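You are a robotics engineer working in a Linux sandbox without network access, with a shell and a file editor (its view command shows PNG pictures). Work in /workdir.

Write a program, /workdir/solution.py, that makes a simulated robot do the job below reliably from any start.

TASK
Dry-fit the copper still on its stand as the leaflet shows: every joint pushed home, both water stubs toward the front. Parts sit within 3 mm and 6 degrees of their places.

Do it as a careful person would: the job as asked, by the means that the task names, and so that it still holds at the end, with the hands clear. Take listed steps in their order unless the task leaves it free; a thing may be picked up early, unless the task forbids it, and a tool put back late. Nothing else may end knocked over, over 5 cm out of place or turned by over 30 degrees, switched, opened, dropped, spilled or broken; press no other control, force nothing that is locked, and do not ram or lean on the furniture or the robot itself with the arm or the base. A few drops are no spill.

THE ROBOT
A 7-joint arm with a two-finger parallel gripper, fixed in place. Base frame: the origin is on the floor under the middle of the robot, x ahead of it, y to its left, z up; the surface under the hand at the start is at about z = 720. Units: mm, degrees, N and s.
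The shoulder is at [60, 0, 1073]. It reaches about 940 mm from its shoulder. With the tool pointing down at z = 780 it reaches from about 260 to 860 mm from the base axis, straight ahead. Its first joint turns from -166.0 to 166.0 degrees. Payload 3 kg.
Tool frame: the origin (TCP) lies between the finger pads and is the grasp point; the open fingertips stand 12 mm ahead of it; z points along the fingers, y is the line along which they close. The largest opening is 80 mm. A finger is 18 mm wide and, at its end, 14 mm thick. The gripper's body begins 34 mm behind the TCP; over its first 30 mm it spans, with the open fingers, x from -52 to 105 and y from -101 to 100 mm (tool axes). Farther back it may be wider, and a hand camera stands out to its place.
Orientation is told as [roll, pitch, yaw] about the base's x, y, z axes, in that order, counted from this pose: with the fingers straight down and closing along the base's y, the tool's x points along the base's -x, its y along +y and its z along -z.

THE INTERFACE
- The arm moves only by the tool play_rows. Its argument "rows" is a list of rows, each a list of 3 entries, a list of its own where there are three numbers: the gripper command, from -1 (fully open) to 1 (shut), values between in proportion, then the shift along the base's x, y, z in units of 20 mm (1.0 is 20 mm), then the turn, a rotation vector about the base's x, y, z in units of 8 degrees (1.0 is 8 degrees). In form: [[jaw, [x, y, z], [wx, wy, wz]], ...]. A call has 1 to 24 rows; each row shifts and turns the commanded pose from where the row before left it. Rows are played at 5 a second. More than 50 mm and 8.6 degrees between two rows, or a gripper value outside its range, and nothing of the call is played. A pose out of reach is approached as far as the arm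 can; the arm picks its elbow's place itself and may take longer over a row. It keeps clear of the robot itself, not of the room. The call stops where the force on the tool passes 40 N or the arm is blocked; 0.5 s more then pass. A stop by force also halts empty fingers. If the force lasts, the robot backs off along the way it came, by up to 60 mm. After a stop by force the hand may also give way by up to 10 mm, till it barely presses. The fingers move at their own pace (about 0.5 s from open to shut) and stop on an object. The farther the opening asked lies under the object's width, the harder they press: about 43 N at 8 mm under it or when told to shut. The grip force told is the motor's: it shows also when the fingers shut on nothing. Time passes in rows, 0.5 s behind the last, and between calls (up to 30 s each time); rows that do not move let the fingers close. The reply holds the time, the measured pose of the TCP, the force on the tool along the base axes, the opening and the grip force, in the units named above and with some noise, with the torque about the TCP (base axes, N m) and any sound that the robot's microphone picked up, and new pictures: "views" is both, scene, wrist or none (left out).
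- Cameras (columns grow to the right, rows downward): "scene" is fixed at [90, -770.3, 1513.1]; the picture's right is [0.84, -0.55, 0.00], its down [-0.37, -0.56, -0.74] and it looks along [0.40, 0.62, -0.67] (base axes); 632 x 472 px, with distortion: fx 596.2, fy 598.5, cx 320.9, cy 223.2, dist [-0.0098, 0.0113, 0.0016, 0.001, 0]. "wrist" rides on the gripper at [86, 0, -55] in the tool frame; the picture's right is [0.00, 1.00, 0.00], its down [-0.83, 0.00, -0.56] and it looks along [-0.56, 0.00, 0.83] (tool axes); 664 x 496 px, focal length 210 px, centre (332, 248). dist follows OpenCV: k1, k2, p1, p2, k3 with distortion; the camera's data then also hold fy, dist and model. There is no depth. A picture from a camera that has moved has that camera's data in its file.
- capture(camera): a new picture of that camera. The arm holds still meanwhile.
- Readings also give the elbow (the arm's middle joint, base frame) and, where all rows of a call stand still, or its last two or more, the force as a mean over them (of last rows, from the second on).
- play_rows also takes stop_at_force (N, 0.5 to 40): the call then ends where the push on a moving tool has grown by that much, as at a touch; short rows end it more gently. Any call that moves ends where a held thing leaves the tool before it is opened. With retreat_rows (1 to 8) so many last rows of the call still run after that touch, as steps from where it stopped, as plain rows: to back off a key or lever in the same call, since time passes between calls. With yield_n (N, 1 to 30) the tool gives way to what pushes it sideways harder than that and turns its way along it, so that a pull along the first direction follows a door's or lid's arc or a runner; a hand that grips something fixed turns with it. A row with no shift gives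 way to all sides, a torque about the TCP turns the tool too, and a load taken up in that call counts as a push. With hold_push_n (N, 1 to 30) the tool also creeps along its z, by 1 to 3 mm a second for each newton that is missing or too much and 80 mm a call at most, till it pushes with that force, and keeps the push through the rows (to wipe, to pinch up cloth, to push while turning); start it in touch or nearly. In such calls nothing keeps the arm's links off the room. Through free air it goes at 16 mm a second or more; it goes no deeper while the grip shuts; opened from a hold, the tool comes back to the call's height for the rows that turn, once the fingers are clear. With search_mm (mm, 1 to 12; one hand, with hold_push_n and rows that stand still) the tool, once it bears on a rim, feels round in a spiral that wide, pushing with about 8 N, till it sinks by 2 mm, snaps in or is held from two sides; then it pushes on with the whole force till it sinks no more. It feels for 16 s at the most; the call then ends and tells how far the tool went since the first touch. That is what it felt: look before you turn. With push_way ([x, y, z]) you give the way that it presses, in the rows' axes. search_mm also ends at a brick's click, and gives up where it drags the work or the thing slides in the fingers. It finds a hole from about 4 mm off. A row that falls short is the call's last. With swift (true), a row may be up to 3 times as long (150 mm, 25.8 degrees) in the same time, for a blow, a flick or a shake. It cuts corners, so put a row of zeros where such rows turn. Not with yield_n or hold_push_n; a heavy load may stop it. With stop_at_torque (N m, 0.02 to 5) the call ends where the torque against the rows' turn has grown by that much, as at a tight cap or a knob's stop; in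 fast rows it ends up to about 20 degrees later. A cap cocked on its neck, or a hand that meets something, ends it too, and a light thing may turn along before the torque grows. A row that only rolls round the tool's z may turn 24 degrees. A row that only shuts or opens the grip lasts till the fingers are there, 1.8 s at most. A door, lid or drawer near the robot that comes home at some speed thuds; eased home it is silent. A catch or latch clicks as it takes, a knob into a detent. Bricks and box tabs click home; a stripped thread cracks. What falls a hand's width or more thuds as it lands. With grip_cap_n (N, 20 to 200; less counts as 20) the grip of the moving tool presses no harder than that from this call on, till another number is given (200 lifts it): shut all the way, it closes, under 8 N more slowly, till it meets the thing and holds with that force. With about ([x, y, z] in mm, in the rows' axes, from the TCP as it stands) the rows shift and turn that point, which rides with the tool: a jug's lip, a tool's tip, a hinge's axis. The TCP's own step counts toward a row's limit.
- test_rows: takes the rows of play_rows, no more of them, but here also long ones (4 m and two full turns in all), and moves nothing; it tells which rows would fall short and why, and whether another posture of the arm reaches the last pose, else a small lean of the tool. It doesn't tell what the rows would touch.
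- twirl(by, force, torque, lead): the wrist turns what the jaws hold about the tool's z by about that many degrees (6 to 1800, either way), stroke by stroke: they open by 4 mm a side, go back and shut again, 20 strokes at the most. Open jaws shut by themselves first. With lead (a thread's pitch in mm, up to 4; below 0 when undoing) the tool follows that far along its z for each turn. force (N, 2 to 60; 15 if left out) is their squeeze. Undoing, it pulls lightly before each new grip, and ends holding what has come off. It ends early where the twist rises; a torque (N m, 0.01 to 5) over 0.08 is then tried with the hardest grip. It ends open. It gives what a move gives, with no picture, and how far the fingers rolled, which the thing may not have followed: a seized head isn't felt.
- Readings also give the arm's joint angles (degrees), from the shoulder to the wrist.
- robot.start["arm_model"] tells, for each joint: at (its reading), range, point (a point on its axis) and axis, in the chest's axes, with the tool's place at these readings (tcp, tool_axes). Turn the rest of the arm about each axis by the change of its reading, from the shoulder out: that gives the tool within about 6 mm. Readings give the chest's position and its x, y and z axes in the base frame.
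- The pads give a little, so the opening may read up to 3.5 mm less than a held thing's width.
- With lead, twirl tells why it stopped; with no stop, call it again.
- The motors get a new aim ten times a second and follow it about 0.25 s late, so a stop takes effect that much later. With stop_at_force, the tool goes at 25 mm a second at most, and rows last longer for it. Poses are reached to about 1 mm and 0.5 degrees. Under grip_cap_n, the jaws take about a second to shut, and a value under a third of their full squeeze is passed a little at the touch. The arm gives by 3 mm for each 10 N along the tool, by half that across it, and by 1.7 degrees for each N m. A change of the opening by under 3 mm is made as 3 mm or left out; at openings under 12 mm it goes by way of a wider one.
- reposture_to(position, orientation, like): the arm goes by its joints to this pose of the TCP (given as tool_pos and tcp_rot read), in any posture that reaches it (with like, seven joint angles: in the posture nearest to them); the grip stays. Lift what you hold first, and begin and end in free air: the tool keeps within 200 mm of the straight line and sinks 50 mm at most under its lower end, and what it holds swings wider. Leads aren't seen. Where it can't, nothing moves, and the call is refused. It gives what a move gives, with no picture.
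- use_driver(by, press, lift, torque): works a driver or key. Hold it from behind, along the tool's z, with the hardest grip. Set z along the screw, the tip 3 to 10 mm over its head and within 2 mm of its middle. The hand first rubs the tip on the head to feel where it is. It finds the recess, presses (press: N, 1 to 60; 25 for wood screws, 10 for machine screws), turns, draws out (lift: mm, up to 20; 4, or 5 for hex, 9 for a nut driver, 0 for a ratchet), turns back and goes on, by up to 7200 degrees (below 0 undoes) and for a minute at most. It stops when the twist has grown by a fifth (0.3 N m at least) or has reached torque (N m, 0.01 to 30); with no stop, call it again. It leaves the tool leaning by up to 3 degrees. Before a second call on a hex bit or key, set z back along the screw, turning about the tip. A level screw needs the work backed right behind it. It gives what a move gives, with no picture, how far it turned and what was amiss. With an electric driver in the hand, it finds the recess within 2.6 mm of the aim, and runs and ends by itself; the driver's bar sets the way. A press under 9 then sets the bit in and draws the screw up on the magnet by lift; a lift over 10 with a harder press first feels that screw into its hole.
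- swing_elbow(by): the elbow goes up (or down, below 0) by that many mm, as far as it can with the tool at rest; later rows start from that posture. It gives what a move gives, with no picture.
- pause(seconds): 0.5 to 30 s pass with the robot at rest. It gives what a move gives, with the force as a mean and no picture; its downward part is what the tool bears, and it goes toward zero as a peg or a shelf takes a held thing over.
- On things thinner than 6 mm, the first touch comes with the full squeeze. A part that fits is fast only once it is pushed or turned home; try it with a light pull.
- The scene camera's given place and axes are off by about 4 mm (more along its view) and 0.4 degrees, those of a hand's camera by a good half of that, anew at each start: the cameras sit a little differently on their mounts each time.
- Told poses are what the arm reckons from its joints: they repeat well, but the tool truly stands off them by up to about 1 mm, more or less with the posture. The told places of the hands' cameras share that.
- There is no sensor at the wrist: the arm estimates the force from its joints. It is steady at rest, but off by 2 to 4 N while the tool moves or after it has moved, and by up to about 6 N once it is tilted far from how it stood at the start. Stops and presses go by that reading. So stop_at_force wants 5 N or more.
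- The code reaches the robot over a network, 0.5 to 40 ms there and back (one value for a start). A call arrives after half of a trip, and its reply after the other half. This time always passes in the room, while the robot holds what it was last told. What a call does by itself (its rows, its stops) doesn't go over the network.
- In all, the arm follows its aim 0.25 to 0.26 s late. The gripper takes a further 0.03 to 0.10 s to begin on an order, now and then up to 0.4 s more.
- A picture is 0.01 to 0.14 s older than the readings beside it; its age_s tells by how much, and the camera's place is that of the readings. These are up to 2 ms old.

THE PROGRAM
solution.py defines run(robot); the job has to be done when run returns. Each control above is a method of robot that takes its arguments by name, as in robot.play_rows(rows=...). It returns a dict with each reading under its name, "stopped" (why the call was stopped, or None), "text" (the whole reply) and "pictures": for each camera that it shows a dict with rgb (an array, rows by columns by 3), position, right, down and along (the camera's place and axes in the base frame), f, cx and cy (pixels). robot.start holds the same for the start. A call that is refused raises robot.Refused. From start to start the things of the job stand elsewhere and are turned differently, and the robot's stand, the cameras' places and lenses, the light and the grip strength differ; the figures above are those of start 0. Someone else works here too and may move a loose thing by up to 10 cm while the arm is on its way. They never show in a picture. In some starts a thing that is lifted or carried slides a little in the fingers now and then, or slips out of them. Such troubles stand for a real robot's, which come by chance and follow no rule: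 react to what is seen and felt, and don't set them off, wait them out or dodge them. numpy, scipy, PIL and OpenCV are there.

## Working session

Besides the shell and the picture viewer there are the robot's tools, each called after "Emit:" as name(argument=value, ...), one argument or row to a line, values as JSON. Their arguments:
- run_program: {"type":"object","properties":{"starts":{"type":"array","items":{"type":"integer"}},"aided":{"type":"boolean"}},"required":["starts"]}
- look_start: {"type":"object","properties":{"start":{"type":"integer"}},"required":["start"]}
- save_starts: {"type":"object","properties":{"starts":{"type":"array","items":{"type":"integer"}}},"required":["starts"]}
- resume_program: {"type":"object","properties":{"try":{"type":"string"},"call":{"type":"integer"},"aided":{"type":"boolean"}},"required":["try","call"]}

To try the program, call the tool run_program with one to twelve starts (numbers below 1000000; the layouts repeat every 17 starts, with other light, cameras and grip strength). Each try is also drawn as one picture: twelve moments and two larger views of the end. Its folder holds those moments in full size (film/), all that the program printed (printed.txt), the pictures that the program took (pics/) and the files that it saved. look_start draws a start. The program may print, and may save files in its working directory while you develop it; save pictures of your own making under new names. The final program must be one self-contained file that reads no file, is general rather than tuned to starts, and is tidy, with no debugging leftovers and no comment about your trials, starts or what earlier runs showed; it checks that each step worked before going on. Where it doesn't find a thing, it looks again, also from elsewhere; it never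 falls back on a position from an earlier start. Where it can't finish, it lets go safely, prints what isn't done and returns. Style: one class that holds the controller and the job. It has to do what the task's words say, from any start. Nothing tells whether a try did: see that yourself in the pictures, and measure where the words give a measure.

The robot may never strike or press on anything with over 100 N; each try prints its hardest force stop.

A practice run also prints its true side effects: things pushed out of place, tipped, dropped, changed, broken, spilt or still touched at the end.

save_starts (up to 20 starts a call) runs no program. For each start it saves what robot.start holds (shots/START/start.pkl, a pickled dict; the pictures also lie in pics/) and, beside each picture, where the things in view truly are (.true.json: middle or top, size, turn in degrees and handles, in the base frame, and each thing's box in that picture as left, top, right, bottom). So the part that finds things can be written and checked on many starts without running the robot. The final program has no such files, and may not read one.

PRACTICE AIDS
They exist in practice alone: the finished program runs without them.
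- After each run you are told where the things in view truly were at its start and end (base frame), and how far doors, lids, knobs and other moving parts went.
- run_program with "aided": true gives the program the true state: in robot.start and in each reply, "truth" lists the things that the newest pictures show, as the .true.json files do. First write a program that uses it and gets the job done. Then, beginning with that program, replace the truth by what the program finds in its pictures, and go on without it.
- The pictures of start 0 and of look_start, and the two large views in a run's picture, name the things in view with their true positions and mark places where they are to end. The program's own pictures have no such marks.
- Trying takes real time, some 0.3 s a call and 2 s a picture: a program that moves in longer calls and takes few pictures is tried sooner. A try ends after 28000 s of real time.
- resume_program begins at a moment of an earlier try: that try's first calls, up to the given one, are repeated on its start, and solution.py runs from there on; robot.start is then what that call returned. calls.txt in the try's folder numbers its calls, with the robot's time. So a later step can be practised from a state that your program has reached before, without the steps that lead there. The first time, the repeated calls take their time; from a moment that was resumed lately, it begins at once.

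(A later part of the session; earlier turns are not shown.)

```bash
        poses = [corners[0]]
        for a, b in zip(corners, corners[1:]):
            step, spin = difference(a, b)
            count = int(max(norm(step), 3 * norm(spin)) / spacing) + 1
            poses += [between(a, b, (i + 1) / count) for i in range(count)]
        return poses

    # ---------------------------------------------------------------- room to move in

    def obstacles(self, without=()):
        """Points on all that stands on the table, and on the robot's own foot."""
        foot = shape(lathe([(105, -340), (100, -200), (75, -150), (75, -40)])).points[::5] + self.shoulder
        clouds = [foot, self.clutter]
        if self.kit is not None:
            leaflet = [(x, 178 + 0.5 * up, TABLE_LEVEL + 0.866 * up)
                       for x in range(-480, -35, 12) for up in range(0, 330, 12)]
            clouds += [apply(self.kit, cloud) for cloud in (STAND.points, FITTINGS, leaflet)]
        clouds += [apply(part.pose, SHAPES[part.kind].points) for part in self.parts
                   if part is not self.held and not any(part is other for other in without)]
        return cKDTree(np.vstack(clouds))

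    def headroom(self, points):
        """How far points are from the table, the board, the stand's plate and the wall behind."""
        if self.kit is None:
            return points[..., 2] - 1020
        local = apply(inv(self.kit), points)
        slabs = self.box_distance(local.reshape(-1, 3), STAND.boxes).reshape(local.shape[:-1])
        return np.minimum.reduce([slabs, local[..., 2] - TABLE_LEVEL, WALL_AT - local[..., 1]])

    @staticmethod
    def box_distance(points, boxes):
        outside = np.maximum(boxes[:, 0] - points[:, None], points[:, None] - boxes[:, 1])
        return (norm(np.maximum(outside, 0), axis=2) + np.minimum(outside.max(2), 0)).min(1)

    @staticmethod
    def finger_boxes(opening):
        left = FINGER_BOXES + opening / 2 * Y
        return np.concatenate([left, np.sort(left * (1, -1, 1), axis=1)])

    def gap(self, pose, boxes, cloud, floor=True):
        """The least distance from boxes that ride on the tool to the obstacles (60 at most)."""
        low, high = boxes.min((0, 1)), boxes.max((0, 1))
        near = cloud.query_ball_point(apply(pose, (low + high) / 2), norm(high - low) / 2 + 60)
        points = apply(inv(pose), cloud.data[near])
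        points = points[((points > low - 60) & (points < high + 60)).all(1)]
        least = self.box_distance(points, boxes).min(initial=60)
        if floor:
            corners = np.stack([boxes[:, pick, range(3)] for pick in product((0, 1), repeat=3)])
            least = min(least, self.headroom(apply(pose, corners)).min())
        return least

    def arm_gap(self, postures, cloud):
        """The least distance from the arm's links to the obstacles, for each posture."""
        frames = self.link_frames(postures)[:, ARM_BALLS[:, 0].astype(int)]
        centres = (frames[..., :3, :3] @ ARM_BALLS[:, 1:4, None])[..., 0] + frames[..., :3, 3]
        distance = np.minimum(cloud.query(centres, distance_upper_bound=130)[0], self.headroom(centres))
        return (distance - ARM_BALLS[:, 4]).min(1)

    def all_gap(self, joints, cloud):
        """The least distance from the arm, the hand and what it holds to the obstacles."""
        pose = self.tool_at(joints)
        least = min(self.arm_gap(joints, cloud)[0], self.gap(pose, HAND_BOXES, cloud),
                    self.gap(pose, self.finger_boxes(self.reading["width"]), cloud))
        if self.held:
            points = apply(pose @ self.held.in_hand, SHAPES[self.held.kind].points[::3])
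            least = min(least, cloud.query(points, distance_upper_bound=60)[0].min(), self.headroom(points).min())
        return least

    def route(self, goal):
        """Postures that lead from the present one to the goal, well clear of everything."""
        cloud, start = self.obstacles(), self.joints
        ends = [(joints, self.tool_at(joints), self.all_gap(joints, cloud)) for joints in (start, goal)]

        def raised(end, height, inward):
            joints, pose, _ = end
            toward = (self.shoulder - pose[:3, 3]) * (1, 1, 0)
            pose = shift(Z * max(0, height - pose[2, 3]) + toward * inward / norm(toward)) @ pose
            (joints,), (ok,) = self.solve(joints, pose, 12)
            return joints if ok else self.solve(joints, pose, 16, relax=0.1)[0][0]

        def clear(path, margin):
            for joints in path[::2]:
                place = self.tool_at(joints)[:3, 3]
                allowed = min([margin] + [gap - 2 + 0.1 * norm(place - pose[:3, 3]) for _, pose, gap in ends])
                if self.all_gap(joints, cloud) < allowed:
                    return False
            return True

        top = max(pose[2, 3] for _, pose, _ in ends)
        tucked = np.array([0, -25, 0, 105, 0, 100, 0.0]) + (start + goal) / 2 * (1, 0, 0, 0, 0, 0, 1)
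        choices = [(None, 0, False)] + [(top + up, inward, via) for via, inward, up in
                                        product((False, True), (0, 70, 150), (0, 50, 110, 180, 260, 340))]
        for margin, (height, inward, via) in product((30, 14), choices):
            stops = [start, goal]
            if height is not None:
                stops[1:1] = [raised(ends[0], height, inward)] + [tucked] * via + [raised(ends[1], height, inward)]
            legs = [np.linspace(a, b, int(abs(b - a).max() / 1.5) + 2)[1:] for a, b in zip(stops, stops[1:])]
            if all(clear(leg, margin) for leg in legs):
                return np.vstack(legs)
        raise Setback("no clear way for the arm")

    # ---------------------------------------------------------------- motion

    @property
    def tool(self):
        pose = shift(self.reading["tool_pos"])
        pose[:3, :3] = Rotation.from_euler("xyz", self.reading["tcp_rot"], degrees=True).as_matrix()
        return pose @ FINGERS_DOWN

    @property
    def joints(self):
        return np.array(self.reading["joint angles"], float)

    def play(self, poses, rest=0, **options):
        """Moves through the poses, one a row. Tells whether the move ran to its end."""
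        poses = list(poses)
        poses += [poses[-1] if poses else self.aim] * rest
        for first in range(0, len(poses), 24):
            batch = [self.aim] + poses[first:first + 24]
            steps = [difference(a, b) for a, b in zip(batch, batch[1:])]
            rows = [[1 - self.opening / 40, (step / 20).tolist(), (spin / 8).tolist()] for step, spin in steps]
            self.reading = self.robot.play_rows(rows=rows, **options)
            self.aim = batch[-1]
            if self.reading["stopped"]:
                self.aim = self.tool
                return False
        return True

    def paced(self, poses, pace):
        """Rows along a chain of poses: at most `pace` mm each, with a gentle start and end."""
        poses = [self.aim] + list(poses)
        steps = [difference(a, b) for a, b in zip(poses, poses[1:])]
        clock = np.cumsum([0] + [max(norm(step) / pace, norm(spin) / 7.5, 1e-6) for step, spin in steps])
        count = int(clock[-1] + (2 if pace > 12 and clock[-1] > 0.4 else 1))
        share = np.minimum(1, np.minimum(np.arange(1, count + 1), np.arange(count, 0, -1)) / (2 if pace > 12 else 1))
        marks = np.interp(np.cumsum(share) / share.sum() * clock[-1], clock, range(len(poses)))
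        index = np.minimum(marks.astype(int), len(poses) - 2)
        return [between(poses[i], poses[i + 1], mark - i) for i, mark in zip(index, marks)]

    def glide(self, *poses, pace=25, rest=0):
        """Moves along straight lines through free air."""
        if not self.play(self.paced(poses, pace), rest):
            raise Setback(self.reading["stopped"])

    def settle(self, pose, within=0.6):
        """Moves to a pose in free air and takes out what the arm stays off it."""
        self.glide(pose, pace=15, rest=1)
        for _ in range(3):
            step, spin = difference(self.tool, pose)
            if norm(step) < within and norm(spin) < within:
                break
            self.play([moved(self.aim, step, spin)], rest=1)
            if norm(step) > 1.3 or norm(spin) > 0.7:
                self.aim = pose

    def travel(self, goal):
        """Takes the arm to a posture."""
        path = self.route(goal)
        while len(path):
            poses = self.link_frames(path)[:, 7]
            joints, count = self.joints, 0
            for wanted, pose in zip(path, poses):
                (joints,), (ok,) = self.solve(joints, pose)
                if not ok or abs(joints - wanted).max() > 9:
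                    break
                count += 1
            if count == len(path) or count >= 20:
                count = count if count == len(path) else count - 5
                self.glide(*poses[:count], pace=32 if self.held else 45)
            else:
                count = min(len(path), count + 18)
                self.reposture(path[count - 1], poses[:count])
            path = path[count:]
        if norm(difference(self.tool, self.aim)[0]) > 3:
            self.play([], rest=3)
            pose, self.aim = self.aim, self.tool
            self.glide(pose, rest=1)

    def reposture(self, joints, poses):
        """A short stretch by the joints, where the elbow has to go another way than it would."""
        angles = Rotation.from_matrix((poses[-1] @ FINGERS_DOWN)[:3, :3]).as_euler("xyz", degrees=True)
        try:
            self.reading = self.robot.reposture_to(position=poses[-1][:3, 3].tolist(), orientation=angles.tolist(),
                                                   like=joints.tolist())
        except self.robot.Refused:
            self.glide(*poses)
            return
        self.aim = poses[-1]
        if self.reading["stopped"]:
            self.aim = self.tool
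            raise Setback(self.reading["stopped"])

    def set_fingers(self, opening):
        self.opening = float(np.clip(opening, 0, 80))
        self.play([], rest=2)
E
cat > dev/src/20_see.py <<'E'

    # ---------------------------------------------------------------- pictures and outlines

    def view(self, picture, reading):
        """A wrist picture with the tool's pose, as brightness and two colour differences."""
        left, _, right = np.linalg.svd(np.c_[picture["right"], picture["down"], picture["along"]])
        tool = shift(reading["tool_pos"])
        tool[:3, :3] = left @ right @ CAMERA_MOUNT[:3, :3].T
        rgb = picture["rgb"].astype(np.float32)
        rgb *= 110 / max(rgb[:300].mean(), 30)
        image = cv2.GaussianBlur(rgb @ np.float32([[.33, 1.1, .3], [.45, -1.1, .3], [.22, 0, -.6]]), (0, 0), 0.5)
        grain = np.median(norm(image[:300, 1:] - image[:300, :-1], axis=2))
        return Record(tool=tool, rgb=rgb, image=image, faint=2.5 + 0.8 * grain, opening=reading["width"],
                      focus=picture["f"], centre=np.array([picture["cx"], picture["cy"]]) - 0.5)

    def snap(self):
        return self.view(self.robot.capture(camera="wrist")["pictures"]["wrist"], self.reading)

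    def project(self, view, points):
        """Pixels, depths and whether the points are inside the picture."""
        local = apply(inv(view.tool @ self.mount), points)
        depth = np.maximum(local[..., 2:], 1)
        pixels = local[..., :2] / depth * view.focus + view.centre
        inside = (local[..., 2] > 15) & ((pixels > 4) & (pixels < 2 * view.centre - 4)).all(-1)
        return pixels, depth, inside

    @staticmethod
    def behind_boxes(points, eye, boxes, grow):
        rays = (eye - points)[:, None]
        rays = np.where(abs(rays) < 1e-9, 1e-9, rays)
        a, b = (boxes[:, 0] - grow - points[:, None]) / rays, (boxes[:, 1] + grow - points[:, None]) / rays
        enter, leave = np.minimum(a, b).max(2), np.maximum(a, b).min(2)
        return ((enter < leave) & (leave > 0.003) & (enter < 1)).any(1)

    def behind_hand(self, view, points):
        to_tool = inv(view.tool)
        boxes = np.concatenate([HAND_BOXES[:1], self.finger_boxes(view.opening)])
        return self.behind_boxes(apply(to_tool, points), self.mount[:3, 3], boxes, 0.8)

    def behind(self, body, pose, points, eye):
        """Which points a body hides from the eye."""
        hidden = self.behind_boxes(apply(inv(pose), points), apply(inv(pose), eye), body.boxes, -0.2)
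        for shell in body.lathes:
            to_shell = inv(pose @ shell.frame)
            start = apply(to_shell, points)
            ray = apply(to_shell, eye) - start
            length = norm(ray, axis=1, keepdims=True)
            ray /= length
            radius, height = shell.profile[:, 0] - 0.4, shell.profile[:, 1].copy()
            height[[0, -1]] += 0.15, -0.15
            rise = np.maximum(np.diff(height), 1e-3)
            slope = np.diff(radius) / rise
            here, change = radius[:-1] + slope * (start[:, 2:] - height[:-1]), slope * ray[:, 2:]
            a = (ray[:, :2] ** 2).sum(1, keepdims=True) - change ** 2 + 1e-12
            b = (ray[:, :2] * start[:, :2]).sum(1, keepdims=True) - here * change
            root = b * b - a * ((start[:, :2] ** 2).sum(1, keepdims=True) - here ** 2)
            for side in (1, -1):
                far = (side * np.sqrt(np.maximum(root, 0)) - b) / a
                share = (start[:, 2:] + far * ray[:, 2:] - height[:-1]) / rise
                hidden |= ((root > 0) & (far > 0.3) & (far < length) & (share >= 0) & (share <= 1)).any(1)
        return hidden

    def outline(self, body, pose, eye, spacing):
        """Points on a body's visible edges, with tangents, outward directions and polarity.

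        The polarity is 1 at a bore's edge (darker inside), -1 at the rim round it and 0 elsewhere.
        """
        pieces = []

        def add(frame, points, tangents, outward, polarity):
            tangents, outward = (np.broadcast_to(v, points.shape) @ frame[:3, :3].T for v in (tangents, outward))
            pieces.append((apply(frame, points), tangents, outward, np.full(len(points), polarity)))

        def add_line(frame, a, b, outward):
            count = int(np.clip(norm(b - a) / spacing, 1, 40))
            add(frame, a + (np.arange(count)[:, None] + 0.5) / count * (b - a), b - a, outward, 0)

        for shell in body.lathes:
            frame, profile = pose @ shell.frame, shell.profile
            seen_from = apply(inv(frame), eye)
            rings = {i: (*corner, 0) for i, corner in enumerate(profile) if i not in shell.smooth}
            for end, bore, side in ((0, shell.bores[0], -1), (len(profile) - 1, shell.bores[1], 1)):
                if bore and side * (seen_from[2] - profile[end, 1]) > 0:
                    rings[end], rings[-1 - end] = (*profile[end], -1), (bore, profile[end, 1], 1)
            for radius, height, polarity in rings.values():
                around = np.linspace(0, 2 * np.pi, int(np.clip(2 * np.pi * radius / spacing, 10, 90)), endpoint=False)
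                outward = np.c_[np.cos(around), np.sin(around), 0 * around]
                add(frame, outward * radius + height * Z, np.cross(Z, outward), outward, polarity)
            for (r0, z0), (r1, z1) in zip(profile, profile[1:]):
                if z1 - z0 > 3:
                    cosine = (r0 + (r1 - r0) / (z1 - z0) * (seen_from[2] - z0)) / (norm(seen_from[:2]) + 1e-9)
                    for side in (1, -1) if abs(cosine) < 1 else ():
                        around = np.arctan2(seen_from[1], seen_from[0]) + side * np.arccos(cosine)
                        outward = np.array([np.cos(around), np.sin(around), 0])
                        add_line(frame, outward * r0 + z0 * Z, outward * r1 + z1 * Z, outward)
        for (x0, y0, _), (x1, y1, top) in body.boxes:
            corners = np.array([(x0, y0, top), (x1, y0, top), (x1, y1, top), (x0, y1, top)])
            for a, b in zip(corners, np.roll(corners, 1, 0)):
                add_line(pose, a, b, np.cross(Z, b - a))
        points, *rest = (np.concatenate(column) for column in zip(*pieces))
        seen = ~self.behind(body, pose, points, eye)
        return [column[seen] for column in (points, *rest)]

    def edges(self, body, pose, view, reach, others):
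        """Looks across the outline, `reach` pixels either way, for edges in the picture."""
        camera = view.tool @ self.mount
        eye = camera[:3, 3]
        middle = apply(pose, body.points.mean(0))
        points, tangents, outward, polarity = self.outline(body, pose, eye, max(1.5, 3 * norm(eye - middle) / view.focus))
        pixels, depth, seen = self.project(view, points)
        seen &= ~self.behind_hand(view, points)
        for other, other_pose in others:
            if seen.any():
                seen[seen] = ~self.behind(other, other_pose, points[seen], eye)
        if seen.sum() < 5:
            return None
        points, tangents, outward, polarity, pixels, depth = (
            column[seen] for column in (points, tangents, outward, polarity, pixels, depth))
        slope = (view.focus * camera[:3, :2].T - (pixels - view.centre)[..., None] * camera[:3, 2]) / depth[..., None]
        along = (slope @ tangents[..., None])[..., 0]
        along /= norm(along, axis=1, keepdims=True) + 1e-9
        across = along[:, ::-1] * (1, -1)
        across *= np.where(np.einsum("ni,nij,nj->n", across, slope, outward) < 0, -1, 1)[:, None]
        offsets = np.arange(-reach - 1, reach + 1.1, 0.5)
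        profile = 0
        for side in (-1, 0, 1):
            where = np.float32((pixels + side * along)[:, None] + offsets[:, None] * across[:, None])
            profile += cv2.remap(view.image, where, None, cv2.INTER_CUBIC, borderMode=cv2.BORDER_REPLICATE) / 3
        change = profile[:, 2:] - profile[:, :-2]
        strength = norm(change, axis=2)
        before, here, after = strength[:, :-2], strength[:, 1:-1], strength[:, 2:]
        peak = (here > before) & (here >= after)
        weight = peak * (here ** 2 / (here ** 2 + view.faint ** 2)) ** 2
        weight *= np.where(polarity[:, None] * change[:, 1:-1, 0] < 0, 0.1, 1)
        place = offsets[2:-2] + peak * 0.25 * (before - after) / np.minimum(before - 2 * here + after, -1e-6)
        return Record(points=points, pixels=pixels, polarity=polarity, place=place, weight=weight, view=view,
                      gain=np.einsum("ni,nij->nj", across, slope))

    @staticmethod
    def match(found, expected, blur):
        """For each outline point the edge near its expected offset, and how sure that is."""
        near = found.weight * np.exp(-0.5 * ((found.place - expected[:, None]) / blur) ** 2)
        total = near.sum(1)
        return (near * found.place).sum(1) / (total + 1e-9), total / (total + 0.15) * found.weight.max(1)

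    def fit(self, body, pose, views, spread, frame=None, blurs=(3, 1.6, 0.9, 0.6), others=(), prior=None,
            calibrate=False):
        """Fits a body's pose to the pictures; returns it with the share of the outline that is seen.

        `spread` tells how far the pose may stray from `prior` along and about the axes of `frame`.
        With `calibrate` the camera's place on the hand is fitted too.
        """
        frame = shift(pose[:3, 3]) if frame is None else frame
        prior = pose if prior is None else prior
        stiffness = np.r_[spread, (4, 4, 4, 0.5, 0.5, 0.5)][:12 if calibrate else 6] ** -2.0
        for blur in blurs:
            seen = [self.edges(body, pose, view, int(2 * blur + 2), others) for view in views]
            seen = [found for found in seen if found]
            if not seen:
                return pose, 0.0
            stray = np.concatenate(difference(np.eye(4), inv(frame) @ pose @ inv(prior) @ frame))
            if calibrate:
                stray = np.r_[stray, np.concatenate(difference(np.eye(4), inv(CAMERA_MOUNT) @ self.mount))]
            for found in seen:
                movers = [(frame, 1)] + [(found.view.tool @ self.mount, -1)] * calibrate
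                found.rows = np.hstack([sign * effect @ mover[:3, :3] for mover, sign in movers for effect in (
                    found.gain, np.radians(np.cross(found.points - mover[:3, 3], found.gain)))])
            step = np.zeros(len(stiffness))
            for _ in range(5):
                matrix, vector = np.diag(stiffness), -stiffness * stray
                for found in seen:
                    offset, weight = self.match(found, found.rows @ step, blur)
                    weighted = found.rows.T * weight / max(blur, 1) ** 2
                    matrix, vector = matrix + weighted @ found.rows, vector + weighted @ offset
                step = np.linalg.solve(matrix, vector)
            pose = frame @ shift(step[:3]) @ turn(step[3:6]) @ inv(frame) @ pose
            if calibrate:
                self.mount = self.mount @ shift(step[6:9]) @ turn(step[9:])
        hits = [(found.weight * np.exp(-(found.place - (found.rows @ step)[:, None]) ** 2)).max(1) for found in seen]
        return pose, np.concatenate(hits).mean()

    def viewpoints(self, point, distance, azimuth, slant, off_axis=(25, 10, 40)):
        """Tool poses from which the camera sees a point, those nearest the wish first.

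        The camera looks along `azimuth` and `slant` degrees off the vertical; the point lies
        `off_axis` degrees from the fingers' direction.
        """
        options = []
        for swing, lean, (rank, off), farther in product(range(-180, 180, 20), (0, -15, 15, 30), enumerate(off_axis),
                                                        (1, 1.3, 1.7)):
            cost = abs(swing) / 30 + abs(lean) / 15 + rank * 0.7 + 5 * (farther - 1)
            options.append((cost, azimuth + swing, slant + lean, off, distance * farther))
        for _, way, lean, off, far in sorted(options):
            eye = apply(shift(point) @ turn(Z, way) @ turn(Y, -lean), far * Z)
            yield shift(eye) @ turn(Z, way) @ turn(Y, off - lean) @ FINGERS_DOWN @ shift(-self.mount[:3, 3])

    def look_from(self, poses, margin=25):
        """Goes to the first of these poses that is free and in reach, and takes a picture."""
        cloud = self.obstacles()
        hand = np.concatenate([HAND_BOXES, self.finger_boxes(self.opening)])
        for pose in poses:
            if norm(pose[:3, 3] - 207 * pose[:3, 2] - self.shoulder) > 795 or self.gap(pose, hand, cloud) < margin:
                continue
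            for joints in self.postures(pose):
                if self.all_gap(joints, cloud) >= margin:
                    self.travel(joints)
                    self.play([], rest=1)
                    return self.snap()
        raise Setback("no place to look from")
E
cat > dev/src/30_kit.py <<'E'

    # ---------------------------------------------------------------- finding the kit

    @staticmethod
    def top_view(picture, level, grid):
        """A picture laid out on the level plane, and where it is valid."""
        local = (np.dstack([*grid, 0 * grid[0] + level]) - picture["position"]) @ np.c_[
            picture["right"], picture["down"], picture["along"]]
        flat = local[..., :2] / np.maximum(local[..., 2:], 1)
        square = np.minimum((flat ** 2).sum(2, keepdims=True), 4)
        k1, k2 = picture.get("dist", (0, 0))[:2]
        pixels = flat * (1 + k1 * square + k2 * square ** 2) * (picture["f"], picture.get("fy", picture["f"]))
        pixels += picture["cx"], picture["cy"]
        rows, columns = picture["rgb"].shape[:2]
        valid = (square[..., 0] < 4) & (local[..., 2] > 50) & ((pixels > 0) & (pixels < (columns, rows))).all(2)
        if "dist" not in picture:
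            valid &= pixels[..., 1] < picture["cy"] + 55
        image = cv2.remap(cv2.blur(picture["rgb"], (3, 3)), np.float32(pixels), None, cv2.INTER_LINEAR)
        return np.float32(image) + 5, np.float32(valid)

    def spot_kit(self, pictures, level=732, cell=8):
        """The rough pose of the green board with its dark stand on the wooden table, and its score."""
        grid = np.meshgrid(np.arange(-600, 1300, cell), np.arange(-1200, 1200, cell))
        layers = np.zeros((3, *grid[0].shape), np.float32)
        for picture in pictures:
            image, valid = self.top_view(picture, level, grid)
            redness = np.log(image[..., 0] / image[..., 1])
            light = np.log(image.sum(2) / max(picture["rgb"].sum(2).mean(), 1))
            layers += np.stack([np.clip(redness, -0.2, 0.3), np.clip(light, -1, 0.2), 0 * light + 1]) * valid
        offsets = np.dstack(np.meshgrid(*[np.arange(-64, 65) * cell] * 2))

        def mean_in(layer, local, box, inner, outer):
            distance = np.maximum(box[0][:2] - local, local - box[1][:2]).max(2)
            kernel = np.float32((distance > inner) & (distance < outer))
            total, count = (cv2.filter2D(layers[i], -1, kernel / kernel.sum(), borderType=cv2.BORDER_CONSTANT)
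                            for i in (layer, 2))
            return total / (count + 0.1)

        best = (-np.inf, None)
        for yaw in range(-180, 180, 4):
            local = offsets @ turn(Z, yaw)[:2, :2]
            green = mean_in(0, local, BOARD, 0, 35) - mean_in(0, local, BOARD, -45, 0)
            dark = mean_in(1, local, PLATE, 0, 30) - mean_in(1, local, PLATE, -45, 0)
            score = green + 0.5 * np.clip(dark, -1, 0.8 * np.maximum(green, 0) + 0.15)
            at = np.unravel_index(score.argmax(), score.shape)
            best = max(best, (score[at], shift((grid[0][at], grid[1][at], level)) @ turn(Z, yaw)), key=lambda b: b[0])
        return best[1], best[0]

    def find_kit(self):
        """Finds the board; looks round from high up where the first pictures do not show it well."""
        pictures = list(self.robot.start["pictures"].values())
        for way in (None, 0, 60, -60, 120, -120):
            if way is not None:
                self.look_from([turn(Z, way) @ shift((430, 0, 1200)) @ FINGERS_DOWN], margin=0)
                pictures += [self.robot.capture(camera=name)["pictures"][name] for name in ("wrist", "scene")]
            kit, score = self.spot_kit(pictures)
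            if score > 0.15:
                self.kit = kit
                return
        raise Setback("the kit board was not found")

    def overview(self, places=(-400, -200, 0, 200, 400), depth=-10, swing=0):
        """Pictures of the table from above the tallest part."""
        back = bearing(self.kit[:3, 1])
        spots = sorted((apply(self.kit, (x, depth, 0)) for x in places), key=lambda spot: np.dot(spot, self.kit[:3, 0]))
        if norm(spots[-1] - self.tool[:3, 3]) < norm(spots[0] - self.tool[:3, 3]):
            spots.reverse()
        return [self.look_from(self.viewpoints(spot, 410, back + swing, 12, (14, 25))) for spot in spots]

    def calibrate(self, views, blurs):
        """Fits the kit's pose and the camera's place on the hand together."""
        others = [(SHAPES[part.kind], part.pose) for part in self.parts]
        self.kit, quality = self.fit(STAND, self.kit, views, (30, 30, 10, 0.02, 0.02, 5), blurs=blurs, others=others,
                                     calibrate=True)
        return quality
E
cat > dev/src/01_tmp.py <<'E'
E
python3 - <<'E'
s=open('/workdir/dev/src/00_head.py').read()
s=s.replace("TABLE_LEVEL = -12\n","TABLE_LEVEL, WALL_AT = -12, 430\n")
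s=s.replace("\n# The arm: modified","FITTINGS = np.zeros((0, 3))\n\n# The arm: modified")
open('/workdir/dev/src/00_head.py','w').write(s)
E
rm dev/src/01_tmp.py
cat > dev/build.sh <<'E'
#!/bin/bash
# build.sh [extra.py] : concatenates sources; dev/still.py is importable, solution.py gets the extra debug tail
cd /workdir; cat dev/src/*.py > dev/still.py; cp dev/still.py solution.py
for f in "$@"; do cat $f >> solution.py; done
python3 -m py_compile solution.py
E
chmod +x dev/build.sh; dev/build.sh
cat > dev/util.py <<'E'
import sys,json,pickle,time,glob; sys.path.insert(0,'/workdir/dev')
from still import *
np.set_printoptions(precision=2,suppress=True,linewidth=200)
def start(s): return pickle.load(open(f'/workdir/shots/{s}/start.pkl','rb'))
def builder(s,cls=None): return (cls or StillBuilder)(Record(start=start(s),Refused=RuntimeError))
def things(s):
    out=[]
    for c in ('scene','wrist'):
        for t in json.load(open(f'/workdir/shots/{s%17}/pics/000_{c}.true.json'))['things']:
            if not any(o['name']==t['name'] and o['centre']==t['centre'] for o in out): out.append(t)
    return out
def true_kit(s):
    T=things(s);p=[t for t in T if t['name']=='long condenser pipe'][0]
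    K=turn(Z,p['yaw']);o=np.array([*p['centre'][:2],732])-apply(K,(295,75,0))
    k=inv(K)@shift(o);l=k[:3,3];l[:2]=np.round(l[:2]/5)*5 if p['yaw']==-90 else l[:2]
    return shift(apply(K,l))@K
def sheet(ims,n,path='/tmp/a.png'):
    ims=list(ims)
    while len(ims)%n: ims.append(ims[0]*0)
    cv2.imwrite(path,np.vstack([np.hstack(ims[i:i+n]) for i in range(0,len(ims),n)])[...,::-1])
def draw(b,v,items,N=400,pad=12,label='',others=()):
    ms=[m for m in (b.edges(body,T,v,3,others) for body,T in items) if m]
    o=np.zeros((N,N,3),np.uint8)
    if not ms: return o
    uv=np.concatenate([m.pixels for m in ms]);lo=np.maximum(uv.min(0)-pad,0).astype(int);hi=(uv.max(0)+pad).astype(int)
    im=np.clip(v.rgb[lo[1]:hi[1],lo[0]:hi[0]],0,255).astype(np.uint8);K=N/max(im.shape[:2])
    im=cv2.resize(im,None,fx=K,fy=K,interpolation=cv2.INTER_CUBIC)
    for m in ms:
        r,w=b.match(m,np.zeros(len(m.points)),.7)
        for p,ww in zip((m.pixels-lo+.5)*K-.5,w): cv2.circle(im,(int(p[0]*16),int(p[1]*16)),13,(0,255,0) if ww>.4 else (0,120,255),-1,cv2.LINE_AA,4)
    o[:im.shape[0],:im.shape[1]]=im[:N,:N];cv2.putText(o,label,(4,14),0,.5,(255,255,0),1);return o
E
python3 - <<'E'
import sys; sys.path.insert(0,'/workdir/dev')
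from util import *
ims=[]
for s in range(17):
    b=builder(s);t=time.time();P=list(b.robot.start['pictures'].values())
    K,sc=b.spot_kit(P);T=true_kit(s)
    print(s,'%.2f'%sc,np.concatenate(difference(T,K))[[0,1,5]],'%.1fs'%(time.time()-t),np.abs(b.tool_at(b.joints)-b.tool).max().round(2))
    g=np.meshgrid(np.arange(-650,650,2.7),np.arange(560,-340,-2.7));W=apply(T,np.dstack([g[0],g[1],0*g[0]]))
    im,v=b.top_view(P[0],720,(W[...,0],W[...,1]));im=np.uint8(np.clip(im*v[...,None],0,255))
    for y in (-300,178,430): cv2.line(im,(0,int((560-y)/2.7)),(600,int((560-y)/2.7)),(0,255,255))
    cv2.putText(im,str(s),(4,20),0,.7,(255,255,0),2);ims.append(im)
sheet(ims[:16],4)
E
```

```text
0 0.25 [ 4. -1. -2.] 2.5s 0.53
1 0.25 [ 3.63 -3.56  1.  ] 2.6s 0.56
2 0.26 [-0.37  0.44  1.  ] 2.5s 0.54
3 0.29 [ 4. -5.  2.] 2.5s 0.67
4 0.26 [-1.37  0.44  1.  ] 2.6s 0.39
5 0.26 [ 4.63 -3.56  1.  ] 2.6s 0.23
6 0.26 [-4.  3.  2.] 2.7s 0.21
7 0.30 [ 4.63 -3.56  1.  ] 3.0s 0.26
8 0.26 [-4.  3.  2.] 3.0s 0.46
9 0.25 [ 9.63  5.44 -3.  ] 2.9s 0.13
10 0.26 [-1.37 -0.56  1.  ] 2.9s 0.68
11 0.26 [-4.37 -5.56  1.  ] 2.9s 0.56
12 0.28 [4. 1. 2.] 3.0s 0.33
13 0.27 [ 3.63 -2.56  1.  ] 2.9s 0.23
14 0.28 [ 1.63 -0.56  1.  ] 2.9s 0.18
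15 0.27 [-3.37 -5.56  1.  ] 2.8s 0.58
16 0.26 [-1.37 -0.56  1.  ] 2.8s 0.62
```

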